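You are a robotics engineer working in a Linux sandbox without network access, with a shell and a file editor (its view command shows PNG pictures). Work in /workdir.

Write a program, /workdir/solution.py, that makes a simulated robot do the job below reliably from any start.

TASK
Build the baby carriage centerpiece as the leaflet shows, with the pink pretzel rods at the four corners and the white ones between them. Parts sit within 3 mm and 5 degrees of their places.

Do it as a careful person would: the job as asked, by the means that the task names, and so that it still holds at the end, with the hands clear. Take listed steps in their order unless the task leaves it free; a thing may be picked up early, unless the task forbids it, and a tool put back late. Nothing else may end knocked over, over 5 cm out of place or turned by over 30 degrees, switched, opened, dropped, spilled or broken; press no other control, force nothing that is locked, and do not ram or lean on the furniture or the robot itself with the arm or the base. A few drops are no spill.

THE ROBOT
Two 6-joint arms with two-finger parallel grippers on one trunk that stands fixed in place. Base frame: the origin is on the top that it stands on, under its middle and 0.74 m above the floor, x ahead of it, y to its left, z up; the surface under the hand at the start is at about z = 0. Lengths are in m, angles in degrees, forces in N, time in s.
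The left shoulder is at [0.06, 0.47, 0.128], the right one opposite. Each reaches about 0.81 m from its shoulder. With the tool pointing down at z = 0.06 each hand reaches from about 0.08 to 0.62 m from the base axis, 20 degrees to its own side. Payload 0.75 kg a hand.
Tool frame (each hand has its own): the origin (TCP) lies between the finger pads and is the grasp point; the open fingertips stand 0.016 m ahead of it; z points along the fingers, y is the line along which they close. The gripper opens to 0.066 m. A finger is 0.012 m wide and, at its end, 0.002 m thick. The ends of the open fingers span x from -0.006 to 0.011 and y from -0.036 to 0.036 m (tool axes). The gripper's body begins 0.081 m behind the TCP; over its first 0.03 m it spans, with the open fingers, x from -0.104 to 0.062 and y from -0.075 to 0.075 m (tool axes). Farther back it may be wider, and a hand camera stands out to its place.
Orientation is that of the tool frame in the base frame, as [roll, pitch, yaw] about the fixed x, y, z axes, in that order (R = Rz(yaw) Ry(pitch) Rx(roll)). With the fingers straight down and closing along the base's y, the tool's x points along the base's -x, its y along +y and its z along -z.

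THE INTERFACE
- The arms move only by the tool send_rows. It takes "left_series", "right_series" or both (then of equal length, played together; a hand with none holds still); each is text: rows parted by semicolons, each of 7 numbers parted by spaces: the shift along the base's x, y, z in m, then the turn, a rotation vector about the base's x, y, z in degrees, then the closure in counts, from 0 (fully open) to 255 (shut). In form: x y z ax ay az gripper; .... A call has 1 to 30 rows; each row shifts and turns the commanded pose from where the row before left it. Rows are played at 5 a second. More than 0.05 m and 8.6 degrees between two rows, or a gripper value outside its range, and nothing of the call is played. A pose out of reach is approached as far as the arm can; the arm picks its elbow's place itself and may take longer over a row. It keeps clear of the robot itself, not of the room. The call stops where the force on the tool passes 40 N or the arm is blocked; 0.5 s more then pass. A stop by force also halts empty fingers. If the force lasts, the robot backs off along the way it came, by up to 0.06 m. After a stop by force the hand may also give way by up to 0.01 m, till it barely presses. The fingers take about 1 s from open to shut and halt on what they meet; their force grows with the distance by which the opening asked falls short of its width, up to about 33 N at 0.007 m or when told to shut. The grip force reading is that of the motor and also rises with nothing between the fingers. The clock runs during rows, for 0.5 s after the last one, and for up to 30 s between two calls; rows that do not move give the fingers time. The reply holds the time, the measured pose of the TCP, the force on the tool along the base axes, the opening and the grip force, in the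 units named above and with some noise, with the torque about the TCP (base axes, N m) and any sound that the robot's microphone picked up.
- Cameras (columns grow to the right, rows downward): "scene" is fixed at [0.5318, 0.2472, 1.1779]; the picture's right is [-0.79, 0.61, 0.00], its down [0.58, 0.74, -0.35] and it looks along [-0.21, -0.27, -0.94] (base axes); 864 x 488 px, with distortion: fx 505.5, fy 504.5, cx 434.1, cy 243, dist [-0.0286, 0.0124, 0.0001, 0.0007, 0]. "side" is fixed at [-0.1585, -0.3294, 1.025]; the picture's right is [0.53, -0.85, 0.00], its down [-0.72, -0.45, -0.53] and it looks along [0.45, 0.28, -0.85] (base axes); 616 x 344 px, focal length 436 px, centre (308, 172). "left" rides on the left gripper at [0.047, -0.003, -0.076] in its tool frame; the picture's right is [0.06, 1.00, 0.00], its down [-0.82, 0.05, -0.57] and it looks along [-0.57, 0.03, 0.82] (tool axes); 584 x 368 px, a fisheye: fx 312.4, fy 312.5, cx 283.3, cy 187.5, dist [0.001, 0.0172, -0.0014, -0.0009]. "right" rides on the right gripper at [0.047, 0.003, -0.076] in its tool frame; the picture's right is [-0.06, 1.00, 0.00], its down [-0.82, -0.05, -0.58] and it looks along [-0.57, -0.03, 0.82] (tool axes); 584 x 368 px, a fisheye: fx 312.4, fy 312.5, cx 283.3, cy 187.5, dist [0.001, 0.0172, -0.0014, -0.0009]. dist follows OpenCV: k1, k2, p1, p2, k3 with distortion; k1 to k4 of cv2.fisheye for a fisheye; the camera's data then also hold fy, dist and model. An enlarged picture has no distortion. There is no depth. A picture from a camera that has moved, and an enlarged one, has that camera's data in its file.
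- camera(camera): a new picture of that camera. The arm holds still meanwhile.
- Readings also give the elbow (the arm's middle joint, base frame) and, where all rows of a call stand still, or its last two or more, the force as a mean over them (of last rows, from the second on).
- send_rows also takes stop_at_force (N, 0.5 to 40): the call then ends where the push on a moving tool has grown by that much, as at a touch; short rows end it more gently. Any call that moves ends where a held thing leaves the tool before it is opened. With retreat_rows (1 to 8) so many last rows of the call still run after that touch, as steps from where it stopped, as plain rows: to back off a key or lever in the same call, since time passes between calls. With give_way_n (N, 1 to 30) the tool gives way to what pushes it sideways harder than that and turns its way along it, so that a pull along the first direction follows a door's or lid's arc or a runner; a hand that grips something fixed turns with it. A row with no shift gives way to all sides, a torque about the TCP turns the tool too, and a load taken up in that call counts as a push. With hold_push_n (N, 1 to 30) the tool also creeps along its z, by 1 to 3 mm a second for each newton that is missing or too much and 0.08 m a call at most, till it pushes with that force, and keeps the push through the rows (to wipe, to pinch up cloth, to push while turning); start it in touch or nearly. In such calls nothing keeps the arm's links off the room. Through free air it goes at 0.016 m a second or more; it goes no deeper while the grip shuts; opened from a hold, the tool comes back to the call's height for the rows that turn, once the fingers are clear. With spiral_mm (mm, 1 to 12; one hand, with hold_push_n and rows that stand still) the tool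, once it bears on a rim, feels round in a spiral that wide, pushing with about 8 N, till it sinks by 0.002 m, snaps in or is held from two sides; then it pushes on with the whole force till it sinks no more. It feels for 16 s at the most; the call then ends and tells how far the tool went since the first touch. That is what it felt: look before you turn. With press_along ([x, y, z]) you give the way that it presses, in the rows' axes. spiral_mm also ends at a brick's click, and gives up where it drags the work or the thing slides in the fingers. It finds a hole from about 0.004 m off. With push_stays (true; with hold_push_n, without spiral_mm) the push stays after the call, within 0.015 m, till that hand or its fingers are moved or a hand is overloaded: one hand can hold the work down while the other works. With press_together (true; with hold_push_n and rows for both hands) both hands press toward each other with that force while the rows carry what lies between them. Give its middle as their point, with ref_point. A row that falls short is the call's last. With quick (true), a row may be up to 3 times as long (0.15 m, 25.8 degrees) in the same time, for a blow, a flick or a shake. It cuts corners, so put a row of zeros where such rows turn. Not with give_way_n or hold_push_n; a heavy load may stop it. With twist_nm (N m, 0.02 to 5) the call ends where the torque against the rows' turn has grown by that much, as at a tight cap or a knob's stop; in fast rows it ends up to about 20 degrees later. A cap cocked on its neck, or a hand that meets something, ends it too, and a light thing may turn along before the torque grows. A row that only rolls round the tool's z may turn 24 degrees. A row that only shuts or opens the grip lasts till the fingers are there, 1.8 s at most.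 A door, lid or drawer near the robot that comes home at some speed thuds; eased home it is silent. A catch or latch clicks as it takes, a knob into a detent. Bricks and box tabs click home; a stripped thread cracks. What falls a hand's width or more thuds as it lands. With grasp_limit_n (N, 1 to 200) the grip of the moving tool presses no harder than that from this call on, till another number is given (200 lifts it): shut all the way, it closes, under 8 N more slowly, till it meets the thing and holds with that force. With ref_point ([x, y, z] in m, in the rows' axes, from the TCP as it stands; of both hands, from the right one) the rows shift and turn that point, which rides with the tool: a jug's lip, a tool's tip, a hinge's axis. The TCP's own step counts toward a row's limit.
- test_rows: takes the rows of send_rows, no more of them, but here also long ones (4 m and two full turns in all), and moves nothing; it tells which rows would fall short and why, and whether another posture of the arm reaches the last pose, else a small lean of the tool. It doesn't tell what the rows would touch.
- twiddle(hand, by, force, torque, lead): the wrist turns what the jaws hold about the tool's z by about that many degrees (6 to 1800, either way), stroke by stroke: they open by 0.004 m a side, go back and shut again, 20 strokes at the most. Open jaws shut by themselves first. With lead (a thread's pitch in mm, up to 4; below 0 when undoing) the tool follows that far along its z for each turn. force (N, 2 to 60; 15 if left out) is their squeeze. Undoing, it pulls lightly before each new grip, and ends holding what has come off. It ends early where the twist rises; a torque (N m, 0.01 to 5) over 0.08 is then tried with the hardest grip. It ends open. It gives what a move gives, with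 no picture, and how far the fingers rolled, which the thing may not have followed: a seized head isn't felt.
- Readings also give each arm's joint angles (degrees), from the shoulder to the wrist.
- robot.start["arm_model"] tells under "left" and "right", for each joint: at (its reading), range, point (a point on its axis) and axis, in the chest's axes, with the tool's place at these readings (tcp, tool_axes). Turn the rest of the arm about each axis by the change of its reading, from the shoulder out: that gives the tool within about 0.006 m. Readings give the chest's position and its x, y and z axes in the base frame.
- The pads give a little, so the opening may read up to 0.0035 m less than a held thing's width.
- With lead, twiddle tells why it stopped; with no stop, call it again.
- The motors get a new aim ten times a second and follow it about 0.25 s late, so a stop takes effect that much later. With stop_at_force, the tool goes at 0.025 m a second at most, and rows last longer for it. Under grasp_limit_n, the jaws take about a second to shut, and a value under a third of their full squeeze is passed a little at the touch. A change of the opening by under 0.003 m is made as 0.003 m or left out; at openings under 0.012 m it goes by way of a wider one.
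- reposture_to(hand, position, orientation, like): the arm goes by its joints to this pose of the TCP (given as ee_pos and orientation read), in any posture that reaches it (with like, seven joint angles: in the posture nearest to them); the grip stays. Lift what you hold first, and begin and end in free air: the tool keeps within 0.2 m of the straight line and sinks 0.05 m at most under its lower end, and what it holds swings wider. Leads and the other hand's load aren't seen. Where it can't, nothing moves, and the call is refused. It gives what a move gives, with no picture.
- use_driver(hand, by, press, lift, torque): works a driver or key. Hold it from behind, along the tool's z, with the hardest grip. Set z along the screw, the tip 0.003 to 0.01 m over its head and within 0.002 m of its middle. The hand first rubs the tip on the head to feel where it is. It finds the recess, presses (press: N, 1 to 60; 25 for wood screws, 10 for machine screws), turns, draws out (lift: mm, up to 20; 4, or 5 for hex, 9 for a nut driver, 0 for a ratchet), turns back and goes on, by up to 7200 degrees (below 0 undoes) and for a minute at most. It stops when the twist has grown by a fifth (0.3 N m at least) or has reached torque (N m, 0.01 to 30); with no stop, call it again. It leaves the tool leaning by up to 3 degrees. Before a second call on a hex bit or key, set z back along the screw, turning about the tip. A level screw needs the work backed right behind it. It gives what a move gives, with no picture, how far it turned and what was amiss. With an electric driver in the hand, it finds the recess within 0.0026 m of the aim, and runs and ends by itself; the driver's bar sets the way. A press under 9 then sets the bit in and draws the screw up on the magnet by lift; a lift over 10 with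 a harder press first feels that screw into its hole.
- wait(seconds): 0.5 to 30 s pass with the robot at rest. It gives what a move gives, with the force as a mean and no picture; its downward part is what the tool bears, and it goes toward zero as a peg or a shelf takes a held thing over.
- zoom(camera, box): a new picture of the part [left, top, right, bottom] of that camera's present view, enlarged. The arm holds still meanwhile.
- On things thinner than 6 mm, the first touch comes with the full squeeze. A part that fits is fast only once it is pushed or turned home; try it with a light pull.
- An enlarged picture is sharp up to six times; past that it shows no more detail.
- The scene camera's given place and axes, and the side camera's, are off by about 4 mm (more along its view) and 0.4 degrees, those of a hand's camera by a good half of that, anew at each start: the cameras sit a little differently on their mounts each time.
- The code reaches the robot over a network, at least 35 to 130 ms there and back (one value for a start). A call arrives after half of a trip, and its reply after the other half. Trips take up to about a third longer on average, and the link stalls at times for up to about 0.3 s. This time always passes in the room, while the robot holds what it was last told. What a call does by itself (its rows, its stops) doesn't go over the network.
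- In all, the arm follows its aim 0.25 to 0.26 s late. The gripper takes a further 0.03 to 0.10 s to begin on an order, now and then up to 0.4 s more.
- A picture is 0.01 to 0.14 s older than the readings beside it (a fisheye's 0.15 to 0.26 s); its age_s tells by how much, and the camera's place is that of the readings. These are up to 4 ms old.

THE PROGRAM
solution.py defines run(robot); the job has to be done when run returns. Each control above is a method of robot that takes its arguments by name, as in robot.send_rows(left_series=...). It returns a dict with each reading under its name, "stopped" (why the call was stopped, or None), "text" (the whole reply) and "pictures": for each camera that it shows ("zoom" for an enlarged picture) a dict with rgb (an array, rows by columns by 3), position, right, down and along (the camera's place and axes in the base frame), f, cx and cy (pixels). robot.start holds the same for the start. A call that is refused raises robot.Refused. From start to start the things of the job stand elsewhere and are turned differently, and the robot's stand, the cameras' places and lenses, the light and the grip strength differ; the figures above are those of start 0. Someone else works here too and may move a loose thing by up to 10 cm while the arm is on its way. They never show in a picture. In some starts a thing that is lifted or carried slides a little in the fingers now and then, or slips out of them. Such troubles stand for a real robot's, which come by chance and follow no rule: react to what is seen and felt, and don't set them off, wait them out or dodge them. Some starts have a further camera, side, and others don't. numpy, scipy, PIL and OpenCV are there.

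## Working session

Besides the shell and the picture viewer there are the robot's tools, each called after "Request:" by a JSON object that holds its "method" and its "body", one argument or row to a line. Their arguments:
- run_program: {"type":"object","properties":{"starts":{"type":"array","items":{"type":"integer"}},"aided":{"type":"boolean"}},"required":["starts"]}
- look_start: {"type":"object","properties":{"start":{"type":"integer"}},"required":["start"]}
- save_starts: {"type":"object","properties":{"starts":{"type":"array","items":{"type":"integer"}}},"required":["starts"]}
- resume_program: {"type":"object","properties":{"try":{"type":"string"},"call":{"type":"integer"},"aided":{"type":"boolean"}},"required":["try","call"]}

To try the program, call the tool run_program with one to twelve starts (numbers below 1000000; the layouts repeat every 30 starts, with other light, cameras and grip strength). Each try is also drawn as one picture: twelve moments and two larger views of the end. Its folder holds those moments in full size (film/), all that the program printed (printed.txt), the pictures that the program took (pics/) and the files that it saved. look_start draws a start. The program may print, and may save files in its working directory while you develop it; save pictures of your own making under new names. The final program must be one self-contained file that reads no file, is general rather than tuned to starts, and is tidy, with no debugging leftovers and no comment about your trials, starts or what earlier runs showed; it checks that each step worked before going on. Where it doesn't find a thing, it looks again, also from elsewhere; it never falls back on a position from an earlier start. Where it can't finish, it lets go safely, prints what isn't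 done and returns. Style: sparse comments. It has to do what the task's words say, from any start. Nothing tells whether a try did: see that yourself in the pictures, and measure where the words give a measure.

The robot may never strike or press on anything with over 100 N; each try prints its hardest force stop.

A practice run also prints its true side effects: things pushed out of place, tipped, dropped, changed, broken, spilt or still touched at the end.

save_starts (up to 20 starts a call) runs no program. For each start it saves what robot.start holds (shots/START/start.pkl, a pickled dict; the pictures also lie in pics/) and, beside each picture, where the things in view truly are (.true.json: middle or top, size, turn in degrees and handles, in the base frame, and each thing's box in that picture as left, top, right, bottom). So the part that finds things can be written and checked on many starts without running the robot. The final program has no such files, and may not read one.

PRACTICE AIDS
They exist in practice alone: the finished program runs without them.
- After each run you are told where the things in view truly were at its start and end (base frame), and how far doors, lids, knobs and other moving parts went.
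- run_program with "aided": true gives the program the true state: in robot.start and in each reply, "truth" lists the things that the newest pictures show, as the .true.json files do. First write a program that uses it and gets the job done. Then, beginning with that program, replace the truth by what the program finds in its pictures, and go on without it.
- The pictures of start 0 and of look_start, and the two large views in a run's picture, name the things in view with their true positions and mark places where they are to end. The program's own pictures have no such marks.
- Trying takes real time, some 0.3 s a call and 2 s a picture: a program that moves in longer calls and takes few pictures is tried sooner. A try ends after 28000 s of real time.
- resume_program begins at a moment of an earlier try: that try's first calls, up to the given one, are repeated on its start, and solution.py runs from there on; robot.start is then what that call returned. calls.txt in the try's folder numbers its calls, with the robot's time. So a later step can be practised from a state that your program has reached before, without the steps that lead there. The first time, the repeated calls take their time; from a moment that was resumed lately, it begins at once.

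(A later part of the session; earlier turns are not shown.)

```bash
cd /workdir && cat src/i_job.py
```

```text
# ---------------------------------------------------------------- choosing grasps and places

STATION = flat(0.24, 0.0, 45 * DEG)
BACK = shift(z=-0.05)
HOPELESS = 12


def stance(side, poses, width, room):
    """The cost of a few tool poses, for their postures and their room."""
    postures = [ik(side, T) for T in poses]
    cost = max(map(posture_cost, postures))
    if cost > 6:
        return np.inf
    hand = hand_balls(min(width, OPEN))
    least = min(room.clearance(arm_balls(side, q, hand), 0.01) for q in postures)
    return np.inf if least < -0.002 else cost + (max(0.007 - least, 0) / 0.004) ** 2


class Plan:
    """A way to take a thing to a seat; placed is the thing's final pose on the seat's base."""

    def __init__(self, cost, arm, thing, grasp, seat, base, placed):
        self.cost, self.arm, self.thing, self.grasp, self.seat, self.base, self.placed = cost, arm, thing, grasp, seat, base, placed
        self.watched_from, self.pecks = [], 0

    def goal(self, height, aside=0.0):
        """The tool pose that holds the thing so far out of its seat."""
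        return self.base.T @ pose(self.seat.way * height + aside) @ self.placed @ inv(self.thing.local)

    def misfit(self, aside=0.0):
        """How far the thing's highest tip is out of the seat, and how far any is aside."""
        tips = self.thing.kind.tips
        d = apply(inv(self.base.T) @ self.thing.T, tips) - apply(self.placed, tips) - aside
        return (d @ self.seat.way).max(), np.linalg.norm(np.cross(d, self.seat.way), axis=1).max()


class Planner(World):
    @property
    def chassis(self):
        return self.all_of(CHASSIS)[0]

    @property
    def carriage(self):
        return [t for t in self.things if t.rides_on(self.chassis)]

    def free(self, seats):
        return [s for s in seats if not any(t.seat is s and t.home for t in self.things)]

    def loose(self, kind):
        """The parts of a kind to choose from: one that is in a hand or out of true comes first."""
        things = [t for t in self.all_of(kind) if not t.home]
        return [t for t in things if isinstance(t.parent, Arm)] or [t for t in things if t.seat][:1] or things

    def way_out(self, thing):
        return thing.parent.T[:3, :3] @ thing.seat.way * (thing.seat.stroke + 0.016) if thing.seat else 0.04 * EZ

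    def pick_cost(self, arm, thing, grasp, T, room):
        if np.linalg.norm(T[:3, 3] - SHOULDER[arm.side]) > 0.8:
            return np.inf
        T = T @ grasp.T
        return 0.6 * stance(arm.side, [T, T @ BACK, pose(self.way_out(thing)) @ T], grasp.opening, room)

    def picks(self, things, but=()):
        """Each way to take one of the things: its cost, the arm, the thing and the grasp."""
        kind, found = things[0].kind, []
        if isinstance(arm := things[0].parent, Arm):
            return [(0.0, arm, arm.held, Grasp(inv(arm.held.local), arm.width + 0.001, 0))]
        for grasps in (kind.grasps, kind.spare):
            for thing, arm in [(t, a) for t in things for a in self.arms.values() if not a.held]:
                room = self.room(arm, [thing, *but], alone=True)
                found += [(g.cost + 1.5 * thing.shunned.count(g) + self.pick_cost(arm, thing, g, thing.T, room), arm, thing, g)
                          for g in grasps]
            if any(cost < 2 for cost, *_ in found):
                break
        return cheapest(found, None)

    def plan(self, picks, seats, moved=np.eye(4)):
        """The cheapest plan with one of the picks, were the carriage moved by the given transform."""
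        best, known, things = None, {}, {thing for _, _, thing, _ in picks}
        room = Room([(t.kind, moved @ t.T if t.rides_on(self.chassis) else t.T) for t in self.things if t not in things])
        for cost, arm, thing, grasp in picks:
            if best and cost > best.cost:
                break
            for seat in [s for s in seats if all(t is thing or t.seat is not s for t in self.things)]:
                base = self.all_of(seat.base)[0]
                B = moved @ base.T
                near, far = (pose(B[:3, :3] @ seat.way * (seat.stroke + h)) for h in (0.018, seat.headroom))
                for turned in thing.kind.turns + ([turn(EZ, np.pi)] if thing.kind is DECK else []):
                    T = B @ seat.T @ turned @ grasp.T
                    key = arm.side, (T.round(3) + 0.0).tobytes()
                    if key not in known:
                        known[key] = stance(arm.side, [T, T @ BACK, near @ T], grasp.width + 0.009, room)
                        if seat.headroom and known[key] < np.inf:
                            known[key] += 0.25 * stance(arm.side, [far @ T], grasp.width, room)
                    if cost + known[key] < (best.cost if best else np.inf):
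                        best = Plan(cost + known[key], arm, thing, grasp, seat, base, seat.T @ turned)
        return best

    def touch_up(self, picks):
        """A plan for a part that is in its seat but out of true, unless it had better be drawn out first."""
        thing = picks[0][2]
        if not thing.seat or thing.setbacks % 3 == 0:
            return None
        room, T = Room([(t.kind, t.T) for t in self.things if t is not thing]), thing.parent.T @ thing.placed
        for cost, arm, grasp in cheapest((cost + stance(arm.side, [T @ g.T, T @ g.T @ BACK], g.width + 0.009, room), arm, g)
                                         for cost, arm, _, g in picks):
            plan = Plan(cost, arm, thing, grasp, thing.seat, thing.parent, thing.placed)
            out, aside = plan.misfit()
            trace('touch up', thing.kind.name, float(cost), out / MM, aside / MM)
            return plan if cost < 10 and out < thing.seat.stroke - 0.004 and aside < 3 * MM else None

    def spots(self, thing, rest):
        """Poses for a thing on free parts of the table, the roomiest first."""
        room, chosen = Room([(t.kind, t.T) for t in self.things if t is not thing]), []
        places = [(room.clearance(np.array([[x, y, 0.015, 0]]), 0.14, False), x, y)
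                  for x in np.arange(0.1, 0.47, 0.02) for y in np.arange(-0.44, 0.45, 0.02)]
        for free, x, y in sorted(places, reverse=True):
            if free > 0.04 and all(np.hypot(x - u, y - v) > 0.055 for u, v in chosen):
                chosen.append((x, y))
        poses = [flat(x, y, yaw) @ pose(-apply(rest, thing.kind.middle) * (1, 1, 0)) @ rest
                 for x, y in chosen for yaw in np.arange(0, 360, 30) * DEG]
        return [T for T in poses if room.clearance(carried(thing.kind, T), table=False) > 0.015]

    def detour(self, thing, seats):
        """The cost, the arm, the grasp and a spot for laying a thing down where it is handier for its seat."""
        holds = self.picks([thing])[:8]
        onward = [self.plan([(g.cost, arm, thing, g)], seats) for arm in self.arms.values() for g in thing.kind.from_above]
        onward = cheapest([(p.cost, p.arm, thing, p.grasp) for p in onward if p], 16)
        room, found = Room([(t.kind, t.T) for t in self.things if t is not thing]), []
        for T in self.spots(thing, thing.kind.rests[0]):
            first = cheapest((0.3 * cost + self.pick_cost(arm, thing, g, T, room), arm, g) for cost, arm, _, g in holds)
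            for there, arm, grasp in first:
                far = 2 * gap(thing.T, T)[0] + 0.1 * gap(thing.T, T)[1]
                found += [(there + far + cost + self.pick_cost(a, thing, g, T, room), arm, grasp, T) for cost, a, _, g in onward]
        return cheapest(found)

    def stations(self):
        """Poses of the carriage with room to turn, the handiest for both arms first."""
        room = Room([(t.kind, t.T) for t in self.things if t not in self.carriage and not isinstance(t.parent, Arm)])
        spots = []
        for x in np.arange(0.18, 0.4, 0.01):
            for y in np.arange(-0.12, 0.13, 0.01):
                free = room.clearance(np.array([[x, y, 0.02, 0.107]]), table=False)
                spots.append((np.hypot(x - STATION[0, 3], 2 * (y - STATION[1, 3])) + 6 * max(0.012 - free, 0), x, y))
        chosen = []
        for cost, x, y in sorted(spots):
            if all(np.hypot(x - u, y - v) > 0.035 for _, u, v in chosen) and len(chosen) < 10:
                chosen.append((cost, x, y))
        poses = [(cost + abs(a) * 0.0015, flat(x, y, yaw_of(STATION) + a * DEG + half)) for cost, x, y in chosen
                 for a in (0, 18, -18, 36, -36) for half in (0, np.pi)]
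        return [T for _, T in sorted(poses, key=lambda p: p[0] + 0.005 * gap(p[1], self.chassis.T)[1])]

    def tracks(self, goal):
        """Free ways on the table from the carriage's pose to another."""
        carriage, start = self.carriage, self.chassis.T
        room = Room([(t.kind, t.T) for t in self.things if t not in carriage and not isinstance(t.parent, Arm)])
        body = np.concatenate([carried(t.kind, inv(start) @ t.T) for t in carriage])
        need = min(0.006, room.clearance(np.c_[apply(start, body[:, :3]), body[:, 3]], table=False) - 0.001)
        way, short = goal[:2, 3] - start[:2, 3], wrap(yaw_of(goal) - yaw_of(start))
        s = np.linspace(0, 1, int((np.linalg.norm(way) + 0.1 * abs(short)) / 0.007) + 3)
        early, late = np.clip(2 * s, 0, 1), np.clip(2 * s - 1, 0, 1)
        for angle in (short, short - np.sign(short) * 2 * np.pi)[:2 if abs(short) > 2.4 else 1]:
            for gone, turned in ((s, s), (early, late), (late, early)):
                track = [flat(*(start[:2, 3] + g * way), yaw_of(start) + t * angle) for g, t in zip(gone, turned)]
                if all(room.clearance(np.c_[apply(T, body[:, :3]), body[:, 3]], table=False) > need for T in track):
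                    yield track

    def shove_plan(self, goal):
        """An arm, a part of the carriage, a grasp and a track by which to slide the carriage to a pose."""
        chassis, carriage = self.chassis, self.carriage
        handles = [t for t in carriage if t is chassis or t.home and t.kind in (LONG_PANEL, DECK, HOOD)]
        outside = Room([(t.kind, t.T) for t in self.things if t not in carriage and not isinstance(t.parent, Arm)])
        for track in self.tracks(goal):
            best = (np.inf,)
            for arm in [a for a in self.arms.values() if not a.held]:
                for thing in handles:
                    room = self.room(arm, [thing], alone=True)
                    for grasp in thing.kind.grasps:
                        held = inv(chassis.T) @ thing.T @ grasp.T
                        postures = [ik(arm.side, T @ held) for T in track]
                        cost = 2 * grasp.cost + thing.shunned.count(grasp) + max(map(posture_cost, postures))
                        if cost < best[0] and np.abs(np.diff(postures, axis=0)).max() < 1:
                            cost += stance(arm.side, [track[0] @ held, track[0] @ held @ BACK], grasp.opening, room)
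                            cost += stance(arm.side, [T @ held for T in track[::3]] + [goal @ held @ BACK], grasp.opening, outside)
                            if cost < best[0]:
                                best = cost, arm, thing, grasp, track
            if best[0] < 8:
                return best[1:]

    def prospects(self, kind, seats):
        """A function that tells what each seat would cost, beyond the easiest pick, were the carriage at another pose."""
        things = self.loose(kind)
        thing, picks = things[0], self.picks(things, self.carriage)
        if thing.seat:
            seats, picks = [thing.seat], cheapest([(g.cost, arm, thing, g) for arm in self.arms.values() for g in kind.grasps], None)
        ease, _, thing, _ = picks[0] if picks else (0, None, thing, None)
        picks = [p for p in picks if p[2] is thing][:None if thing.seat else 80]

        def costs(T):
            moved, left = T @ inv(self.chassis.T), picks
            if not thing.seat and not isinstance(thing.parent, Arm) and gap(T, thing.T)[0] < 0.4:
                room = Room([(t.kind, moved @ t.T) for t in self.carriage])
                left = [(max(cost, g.cost + self.pick_cost(arm, thing, g, thing.T, room)), arm, thing, g) for cost, arm, _, g in picks]
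            for cost, arm, _, _ in cheapest(left if not thing.parent else []):
                left = left + [(cost + 2.5 + g.cost, arm, thing, g) for g in kind.from_above]
            plans = [self.plan(cheapest(left, None), [seat], moved) for seat in seats]
            found = sorted(min(p.cost - ease, HOPELESS) if p else HOPELESS for p in plans)
            return found[:min(len(things), 2 if kind is WHEEL else 4)]
        return costs

    def better_station(self, steps, urgent):
        """A shove to where the arms best reach the parts and free seats of these steps, if one is called for."""
        prospects = [self.prospects(kind, seats) for kind, seats in steps]

        def costs(T):
            return [cost for prospect in prospects for cost in prospect(T)]

        now, options = costs(self.chassis.T), []
        if max(now) < 1.7:
            return None
        for T in self.stations()[:70]:
            if urgent and prospects[0](T)[0] > now[0] - 1:
                continue
            there = costs(T)
            if urgent or sum(there) < sum(now) - 1.5:
                options.append((sum(there) + 0.02 * len(options), T))
                if max(there) < 1.2 and self.shove_plan(T):
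                    break
        for _, T in cheapest(options, None):
            if shove := self.shove_plan(T):
                trace('shove', T[:2, 3], yaw_of(T) / DEG, shove[0].side, shove[1].kind.name, np.array(now), np.array(costs(T)))
                return shove


# ---------------------------------------------------------------- handling the parts

class Builder(Planner):
    def go(self, arm, T):
        q = ik(arm.side, T)
        if q is None:
            raise Failed(f'a pose is out of the {arm.side} arm\'s reach')
        self.travel(arm, q)

    def make_way(self, arm, T, margin=0.035):
        """Parks the other arm if it is near this one's work."""
        other = self.other(arm)
        balls = Room([], arm_balls(other.side, other.joints, self.hand(other)))
        postures = [q for q in (ik(arm.side, T), ik(arm.side, T @ BACK)) if q is not None]
        if any(balls.clearance(arm_balls(arm.side, q, self.hand(arm)), 0.06, False) < margin for q in postures):
            self.park(other)

    def close_in(self, arm, thing, grasp):
        """Steers the open fingers round a thing and shuts them."""
        root, was = thing.root, thing.T
        thing.shunned.append(grasp)
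        self.make_way(arm, was @ grasp.T)
        arm.set_opening(grasp.opening)
        self.go(arm, shift(z=0.02) @ was @ grasp.T @ BACK)
        least = 0.33 if thing.setbacks else 0.45
        if self.find(self.picture(arm.side), root, True, least) == 0:
            if not self.find(self.picture(arm.side, apply(root.T, root.kind.points), 0.02), root, True, least):
                raise Missing(root)
        for back in (0.045, 0.022):
< truncated lines 266-337 >
... pose(-p))[:3, :3])[-1]) for p in points)

    def see_carriage(self, view, base):
        """Fits what a part's place is measured from; returns the best support."""
        if base.kind is CHASSIS and self.all_of(DECK)[0].home:
            return self.see(view, base, True) or 0
        return max([self.see(view, t) or 0 for t in dict.fromkeys((base.root, base))])

    def picture_of(self, plan, name, margin):
        """A picture of a held part at its seat, if this camera sees the part."""
        base, thing, own = plan.base, plan.thing, name == plan.arm.side
        points = self.in_sight(name, [base, thing] if own else [thing])
        if points is not None:
            mouths = apply(base.T @ pose(plan.seat.way * plan.seat.stroke) @ plan.placed, thing.kind.tips)
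            return self.picture(name, points, 0.008) if own else self.picture(name, np.r_[mouths, apply(thing.T, thing.kind.points)], margin)

    def watch(self, plan, sure, wide=False, pushed=0.0):
        """Looks at the held part and its seat, from both hands and then from elsewhere, until its tips are known so well."""
        def see_base(view):
            return (self.see(view, base.root, True) or 0) if wide else self.see_carriage(view, base)

        def known(within):
            return max(there) > 0 and max(held) > 0 and self.doubt(base, thing, thing.kind.tips) < within

        base, thing, observer, margin = plan.base, plan.thing, self.other(plan.arm), 0.06 if wide else 0.02
        views = [view for arm in (observer, plan.arm) if (view := self.picture_of(plan, arm.side, margin))]
        there, held = [0] + [see_base(view) for view in views], [0]
        if views:
            if max(there) < 0.55 and self.rethink(views, base.root, True):
                there.append(1)
            if pushed and thing.kind is not WHEEL:
                way = base.T[:3, :3] @ plan.seat.way
                self.rethink(views, thing, guesses=[pose(way * slid) @ thing.T for slid in np.arange(0.003, min(pushed, 0.024) + 0.003, 0.003)])
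            held += [support for view in views if (support := self.see(view, thing)) is not None]
            if min(held[1:], default=0) < 0.55 and self.rethink(views, thing):
                held.append(1)
        for name in (*self.fixed, observer.side):
            if known(sure if name in self.fixed else max(2 * sure, 0.7 * MM)):
                break
            if name == observer.side and (not max(there) or len(plan.watched_from) > 4 or not self.post_observer(plan)):
                break
            if view := self.picture_of(plan, name, margin):
                there.append(see_base(view))
                held.append(self.find(view, thing) or 0)
        trace('watch', np.array(there[1:]), np.array(held[1:]), np.array(plan.misfit()) / MM, self.doubt(base, thing, thing.kind.tips) / MM,
              rotvec(inv(base.T) @ thing.T @ inv(plan.placed)) / DEG)
        if not max(there):
            raise Missing(base)
        if not max(held):
            raise Failed(f'the {thing.kind.name} is not seen in the fingers')

    def post_observer(self, plan):
        """Takes the other hand's camera to where it sees the part go in, each time to another place."""
        def taste(out):
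            return 0.8 * (1 - abs(out @ hover[:3, 1])) + 6 * sum(max(out @ u - 0.75, 0) for u in plan.watched_from[-2:])

        arm, observer, kind, stroke = plan.arm, self.other(plan.arm), plan.thing.kind, plan.seat.stroke
        hover = plan.goal(stroke + 0.016)
        poses = hover, plan.goal(0), plan.goal(0) @ BACK, shift(z=0.06) @ hover
        postures = [q for q in (ik(arm.side, T) for T in poses) if q is not None]
        if not postures:
            raise Failed(f'the seat is out of the {arm.side} arm\'s reach')
        balls = np.concatenate([arm_balls(arm.side, q, self.hand(arm)) for q in postures + [arm.joints]]) + (0, 0, 0, 0.01)
        rest = [t for t in self.things if t is not plan.thing]
        near_tips = kind.points[np.argsort(cdist(kind.points, kind.tips).min(1))[:8]]
        keys = np.r_[apply(plan.goal(stroke + 0.003) @ plan.thing.local, np.r_[kind.tips, kind.tips, near_tips]),
                     apply(plan.goal(0) @ plan.thing.local, (near_tips[::2] + 2 * kind.middle) / 3)]
        scenery = [(t.kind.shape, t.T) for t in rest] + self.masks(arm, postures[0])
        went = not observer.held and self.go_look(observer, keys, (0.2, 0.26, 0.32), 42 if plan.seat.way[2] else 25,
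                                                  Room([(t.kind, t.T) for t in rest], balls), scenery, taste)
        plan.watched_from.append(unit(observer.camera.T[:3, 3] - keys.mean(0)))
        self.make_way(arm, hover, 0.01)
        return went

    def engage(self, plan):
        """Pecks at the seat's mouth until the part's tips are seen to be in."""
        arm, stroke, way = plan.arm, plan.seat.stroke, plan.seat.way
        for _ in range(4):
            aside = np.cross(way, self.chance.normal(size=3)) * min(0.08 * plan.pecks, 0.6) * MM
            # A level axle finds the hole of a wheel that sweeps down across it.
            sweep = (EZ - way * way[2]) * min(1.6 + 0.25 * plan.pecks, 2.6) * MM
            for _ in range(3):
                arm.settle(plan.goal(stroke + 0.003, aside + 1.3 * sweep), 1.0 * MM, 2)
                self.watch(plan, 0.35 * MM)
                if plan.misfit(aside + 1.3 * sweep)[1] < 1.2 * MM:
                    break
            arm.glide(plan.goal(stroke - 0.007, aside - sweep), 0.003, free=False)
            self.slacken(plan.thing)
            self.watch(plan, 0.5 * MM, pushed=0.009)
            trace('peck', plan.pecks, (plan.misfit()[0] - stroke) / MM)
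            plan.pecks += 1
            if plan.misfit()[0] < stroke - 0.003:
                return True
        return False

    def push_home(self, plan):
        for tolerance in mm(1.2, 1.5, 2.5):
            left = plan.misfit()[0] + 0.0015
            plan.arm.glide(plan.goal(-0.0015), 0.004, free=False)
            self.slacken(plan.thing)
            self.watch(plan, 0.5 * MM, pushed=max(left, 0.003))
            out, aside = plan.misfit()
            if out < tolerance and aside < 3 * MM:
                return True
            if out > plan.seat.stroke - 0.003:
                break
        return False

    def put(self, plan, engaged=False):
        """Brings a held part home and lets go; engaged says that it is part of the way in already."""
        arm, thing, seat = plan.arm, plan.thing, plan.seat
        for attempt in range(4):
            try:
                self.post_observer(plan)
                if engaged:
                    self.watch(plan, 0.4 * MM)
                else:
                    if not attempt:
                        self.go(arm, plan.goal(seat.stroke + 0.016))
                    self.slacken(thing)
                    self.watch(plan, 0.8 * MM, wide=True)
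                    arm.settle(plan.goal(seat.stroke + 0.008), 1.5 * MM, 2)
                    self.watch(plan, 0.3 * MM)
                if (engaged or self.engage(plan)) and self.push_home(plan):
                    return self.release(plan)
            except Dropped:
                raise
            except Failed:
                self.withdraw(plan)
                raise
            self.withdraw(plan)
            engaged = False
        raise Failed(f'the {thing.kind.name} does not go in')

    def withdraw(self, plan):
        out, aside = plan.misfit()
        left = plan.seat.stroke + 0.016 - out
        if plan.arm.held and left > 0 and aside < 0.03:
            plan.arm.glide(pose(plan.base.T[:3, :3] @ plan.seat.way * left) @ plan.arm.T, 0.004, free=False)

    def release(self, plan):
        thing, centred = plan.thing, plan.goal(max(plan.misfit()[0], 0))
        thing.reset(plan.base, plan.placed, spread(0.1, 0.1, 0.1, 0.1, 0.1, 0.1))
        thing.seat, thing.placed = plan.seat, plan.placed
        self.unchecked.insert(0, thing)
        self.let_go(plan.arm, plan.grasp.width + (0.02 if thing.kind is SIGN else 0.009), centred)
        self.chassis.loosen(spread(1, 1, 0, 0, 0, 0.5))

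    def off_seat(self, thing):
        """How far and by what angle a part is off its place."""
        kind, T = thing.kind, inv(thing.placed) @ thing.local
        angle = np.linalg.norm(rotvec(T) if kind.spin is None else np.cross(T[:3, :3] @ kind.spin, kind.spin))
        d = apply(thing.local, kind.middle) - apply(thing.placed, kind.middle)
        return np.linalg.norm(d - thing.seat.way * min(d @ thing.seat.way, 0)), angle

    def inspect(self, thing):
        """Measures where a released part sits; one that seems out of true is measured again from elsewhere."""
        base, share = thing.parent, (0.75, 0.75, 0.9, 0.9, 1, 1, 1.6)[min(thing.setbacks, 6)]
        thing.home, found = False, False
        for standing in (True, False):
            thing.reset(base, thing.local, thing.play())
            votes = 0
            for view in self.glances(thing, standing):
                support = self.find(view, thing) if self.see_carriage(view, base) else None
                votes += 0 if support is None else 1 if support else -1
                if votes < -2 or votes > 0 and self.doubt(base, thing, [thing.kind.middle]) < 0.5 * MM:
                    break
            found |= votes > 0
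            distance, angle = self.off_seat(thing)
            trace('inspect', thing.kind.name, found, untwist(inv(thing.placed) @ thing.local) / np.r_[[MM] * 3, [DEG] * 3],
                  distance / MM, angle / DEG, 'doubt', self.doubt(base, thing, [thing.kind.middle]) / MM)
            if votes > 0 and distance < 3 * MM * share and angle < 5 * DEG * share:
                thing.home = True
                return
        if not found:
            raise Missing(thing)
        thing.setbacks += 1

    def shove(self, arm, thing, grasp, track):
        """Slides the carriage over the table."""
        chassis = self.chassis
        self.park(self.other(arm))
        self.close_in(arm, thing, grasp)
        held, drift = inv(chassis.T) @ arm.T, chassis.T @ inv(track[0])
        path = [ik(arm.side, shift(z=0.001) @ blend(drift @ T, T, s) @ held) for T, s in zip(track, np.linspace(0, 1, len(track)))]
        if all(q is not None for q in path):
            arm.follow(path, free=False)
        T = arm.T @ inv(held)
        chassis.reset(None, flat(T[0, 3], T[1, 3], yaw_of(T)), spread(4, 4, 0.1, 0.05, 0.05, 4))
        self.unchecked = [t for t in self.all_of(DECK, WHEEL, thing.kind) if t.seat]
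        self.let_go(arm, grasp.opening, arm.T)
        if not self.find(self.picture(arm.side), chassis, True):
            raise Missing(chassis)
        trace('shoved', untwist(inv(track[-1]) @ chassis.T) / np.r_[[MM] * 3, [DEG] * 3])

    def advance(self, steps, fresh):
        """Does the next thing for the first of these steps: moves the carriage, moves a part, or fits one.

        Returns whether there was anything to do.
        """
        kind, seats = steps[0]
        things = self.loose(kind)
        picks = self.picks(things)
        if picks and (plan := self.touch_up(picks)):
            self.grip(plan.arm, plan.thing, plan.grasp)
            self.put(plan, engaged=True)
            return True
        plan = self.plan(picks, seats)
        cost = plan.cost if plan else np.inf
        if (fresh or cost > 4) and self.shoves < 12 and (shove := self.better_station(steps, cost > 4)):
            self.shoves += 1
            if not fresh:
                self.census()
            self.shove(*shove)
            return True
        for thing in [t for t in things if not t.parent and cost > 5 and t.setbacks < 4]:
            for total, arm, grasp, T in self.detour(thing, seats):
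                trace('detour', kind.name, cost, total, T[:2, 3])
                if total + 1 < cost:
                    thing.setbacks += 1
                    self.take(arm, thing, grasp)
                    self.lay_down(arm, T)
                    return True
        if plan:
            trace('plan', kind.name, plan.arm.side, float(cost), plan.seat.T[:3, 3] / MM, 'tilt', float(np.arccos(-plan.grasp.T[2, 2]) / DEG))
            if not plan.arm.held:
                self.take(plan.arm, plan.thing, plan.grasp)
            self.put(plan)
        return bool(plan)

    def work_on(self, steps, fresh):
        """Keeps to the leaflet's order, unless a part is hemmed in by those that come after it."""
        if fresh:
            self.census()
        if self.advance(steps, fresh):
            return
        thing = self.loose(steps[0][0])[0]
        if isinstance(thing.parent, Arm):
            return self.set_aside(thing.parent)
        if not thing.setbacks or not any(self.advance(steps[k:], False) for k in range(1, len(steps))):
            raise Stuck(thing)

    def recover(self, trouble):
        thing = trouble.thing
        thing.setbacks += 1
        if isinstance(trouble, Dropped):
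            fell, (parent, local, thing.seat) = thing.T, thing.origin
            thing.parent.held = None
            thing.reset(parent, local, 0 * ON_TABLE)
            if parent and self.confirm(thing):
                return
            thing.reset(None, fell, ON_TABLE)
        self.refind(thing.root)
        if thing.parent and not self.confirm(thing):
            self.refind(thing)

    def open_steps(self):
        """The leaflet's steps that are not done, stage by stage."""
        stages = [[(kind, self.free(seats)) for kind, seats in stage if self.free(seats)] for stage in STAGES]
        return [steps for steps in stages if steps]

    def build(self):
        for arm in self.arms.values():
            self.calibrate_mount(arm)
        self.survey()
        self.chance, self.unchecked, self.shoves = np.random.default_rng(0), [], 0
        left, troubles, reviewed, trouble = np.inf, 0, False, None
        for _ in range(90):
            try:
                if isinstance(trouble, (Missing, Dropped)):
                    self.recover(trouble)
                trouble = None
                if not self.all_of(PINK_ROD):
                    self.sort_rods()
                while self.unchecked:
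                    if self.unchecked[0].seat:
                        self.inspect(self.unchecked[0])
                    self.unchecked.pop(0)
                if stages := self.open_steps():
                    fresh, left, reviewed = len(stages) < left, min(left, len(stages)), False
                    self.work_on(stages[0], fresh)
                elif reviewed:
                    return
                else:
                    self.unchecked, reviewed = self.all_of(WHEEL, DECK, HOOD, HANDLE, WHITE_ROD, PINK_ROD, SIGN), True
            except Failed as error:
                trace('TROUBLE', str(error))
                trouble, troubles = error, troubles + (4 if isinstance(error, Stuck) else 1)
                if troubles > 16:
                    raise
        raise Failed('the parts do not stay in place')
```

```bash
cd /workdir && sed -n 262,342p src/i_job.py; cat src/j_run.py
```

```text
        if self.find(self.picture(arm.side), root, True, least) == 0:
            if not self.find(self.picture(arm.side, apply(root.T, root.kind.points), 0.02), root, True, least):
                raise Missing(root)
        for back in (0.045, 0.022):
            if gap(was, thing.T)[0] > 0.015 or gap(was, thing.T)[1] > 10 * DEG:
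                raise Failed(f'the {thing.kind.name} lies differently than was thought')
            arm.settle(thing.T @ grasp.T @ shift(z=-back), 2 * MM, 2)
            view = self.picture(arm.side, self.in_sight(arm.side, [thing]), 0.035)
            if root is not thing:
                self.see(view, root, True, least)
            seen = self.find(view, thing, False, least)
            trace('close in', thing.kind.name, seen, untwist(inv(thing.T @ grasp.T) @ arm.T) / np.r_[[MM] * 3, [DEG] * 3])
            if seen == 0:
                arm.glide(thing.T @ grasp.T @ BACK)
                raise Missing(thing)
        arm.settle(thing.T @ grasp.T @ shift(z=-0.012), 1 * MM, 2)
        arm.settle(thing.T @ grasp.T, 1.2 * MM, 2)
        width = arm.shut(thing.kind.squeeze)
        trace('gripped', thing.kind.name, width / MM, untwist(inv(thing.T @ grasp.T) @ arm.T) / np.r_[[MM] * 3, [DEG] * 3])
        if not max(grasp.width - 0.005, 0.0012) < width < grasp.width + 0.004:
            self.let_go(arm, grasp.opening, arm.T)
            raise Missing(thing)
        thing.shunned.remove(grasp)

    def let_go(self, arm, opening, centred):
        arm.held = None
        arm.open(opening)
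        aside = (inv(arm.T) @ centred)[1, 3]
        if abs(aside) > 1.2 * MM:
            arm.glide(arm.T @ shift(y=aside), free=False)
        arm.glide(centred @ BACK, 0.008, free=False)

    def grip(self, arm, thing, grasp):
        self.close_in(arm, thing, grasp)
        if thing.parent:
            thing.root.loosen(spread(1, 1, 0, 0, 0, 0.5))
        local = twist(untwist(inv(arm.T) @ thing.T @ grasp.T) * (1, 0, 1, 0, 1, 0)) @ inv(grasp.T)
        thing.origin, thing.seat, arm.held = (thing.parent, thing.local, thing.seat), None, thing
        thing.reset(arm, local, moved_cov(spread(1.2, 0.25, 1.2, 0.8, 2, 0.8), inv(local)))

    def take(self, arm, thing, grasp):
        away = self.way_out(thing)
        self.grip(arm, thing, grasp)
        arm.glide(pose(away) @ arm.T, 0.006, free=False)
        trace('lifted', arm.width / MM)

    def lay_down(self, arm, T):
        thing = arm.held
        self.make_way(arm, T @ inv(thing.local))
        self.go(arm, shift(z=0.04) @ T @ inv(thing.local))
        self.slacken(thing)
        self.find(self.picture(arm.side), thing)
        arm.settle(shift(z=0.012) @ T @ inv(thing.local), 2 * MM, 2)
        arm.glide(shift(z=-0.001) @ T @ inv(thing.local), 0.004, free=False)
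        thing.rest = thing.kind.rests[0]
        thing.reset(None, T, 0 * ON_TABLE)
        thing.loosen(0.3 * thing.play())
        self.let_go(arm, arm.width + 0.014, arm.T)

    def set_aside(self, arm):
        """Lays what a hand holds on a free spot: lying if the hand allows it, else as it hangs."""
        thing, room, hanging = arm.held, self.room(arm, alone=True), pose(R=arm.held.T[:3, :3])
        for rest in (thing.kind.rests[0], shift(z=-apply(hanging, thing.kind.points)[:, 2].min()) @ hanging):
            ways = [(stance(arm.side, [T @ inv(thing.local), shift(z=0.04) @ T @ inv(thing.local)], arm.width + 0.014, room), T)
                    for T in self.spots(thing, rest)]
            for _, T in cheapest(ways):
                return self.lay_down(arm, T)

    def slacken(self, thing):
        """Allows for a held part's having slid in the fingers and pushed the carriage."""
        thing.loosen(0.08 * thing.play())
        self.chassis.loosen(spread(1, 1, 0, 0, 0, 0.5) * (4 if thing.kind is WHEEL else 0.1))

    def doubt(self, base, thing, points):
        cov = self.belief.doubt(base, thing)
        return max(np.sqrt(np.linalg.eigvalsh(moved_cov(cov, pose(-p))[:3, :3])[-1]) for p in points)

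    def see_carriage(self, view, base):
        """Fits what a part's place is measured from; returns the best support."""
        if base.kind is CHASSIS and self.all_of(DECK)[0].home:
            return self.see(view, base, True) or 0


def run(robot):
    builder = Builder(robot)
    try:
        builder.build()
    except (Failed, robot.Refused) as error:
        print(f'Stopped: {error}.')
    for arm in builder.arms.values():
        with suppress(Failed, robot.Refused):
            if arm.held:
                builder.set_aside(arm)
    with suppress(Failed, robot.Refused):
        builder.park_both()
    left = [f'{kind.name} ({len(seats)})' for steps in builder.open_steps() for kind, seats in steps]
    print('Not in place: ' + ', '.join(left) + '.' if left else 'The carriage is built.')
```

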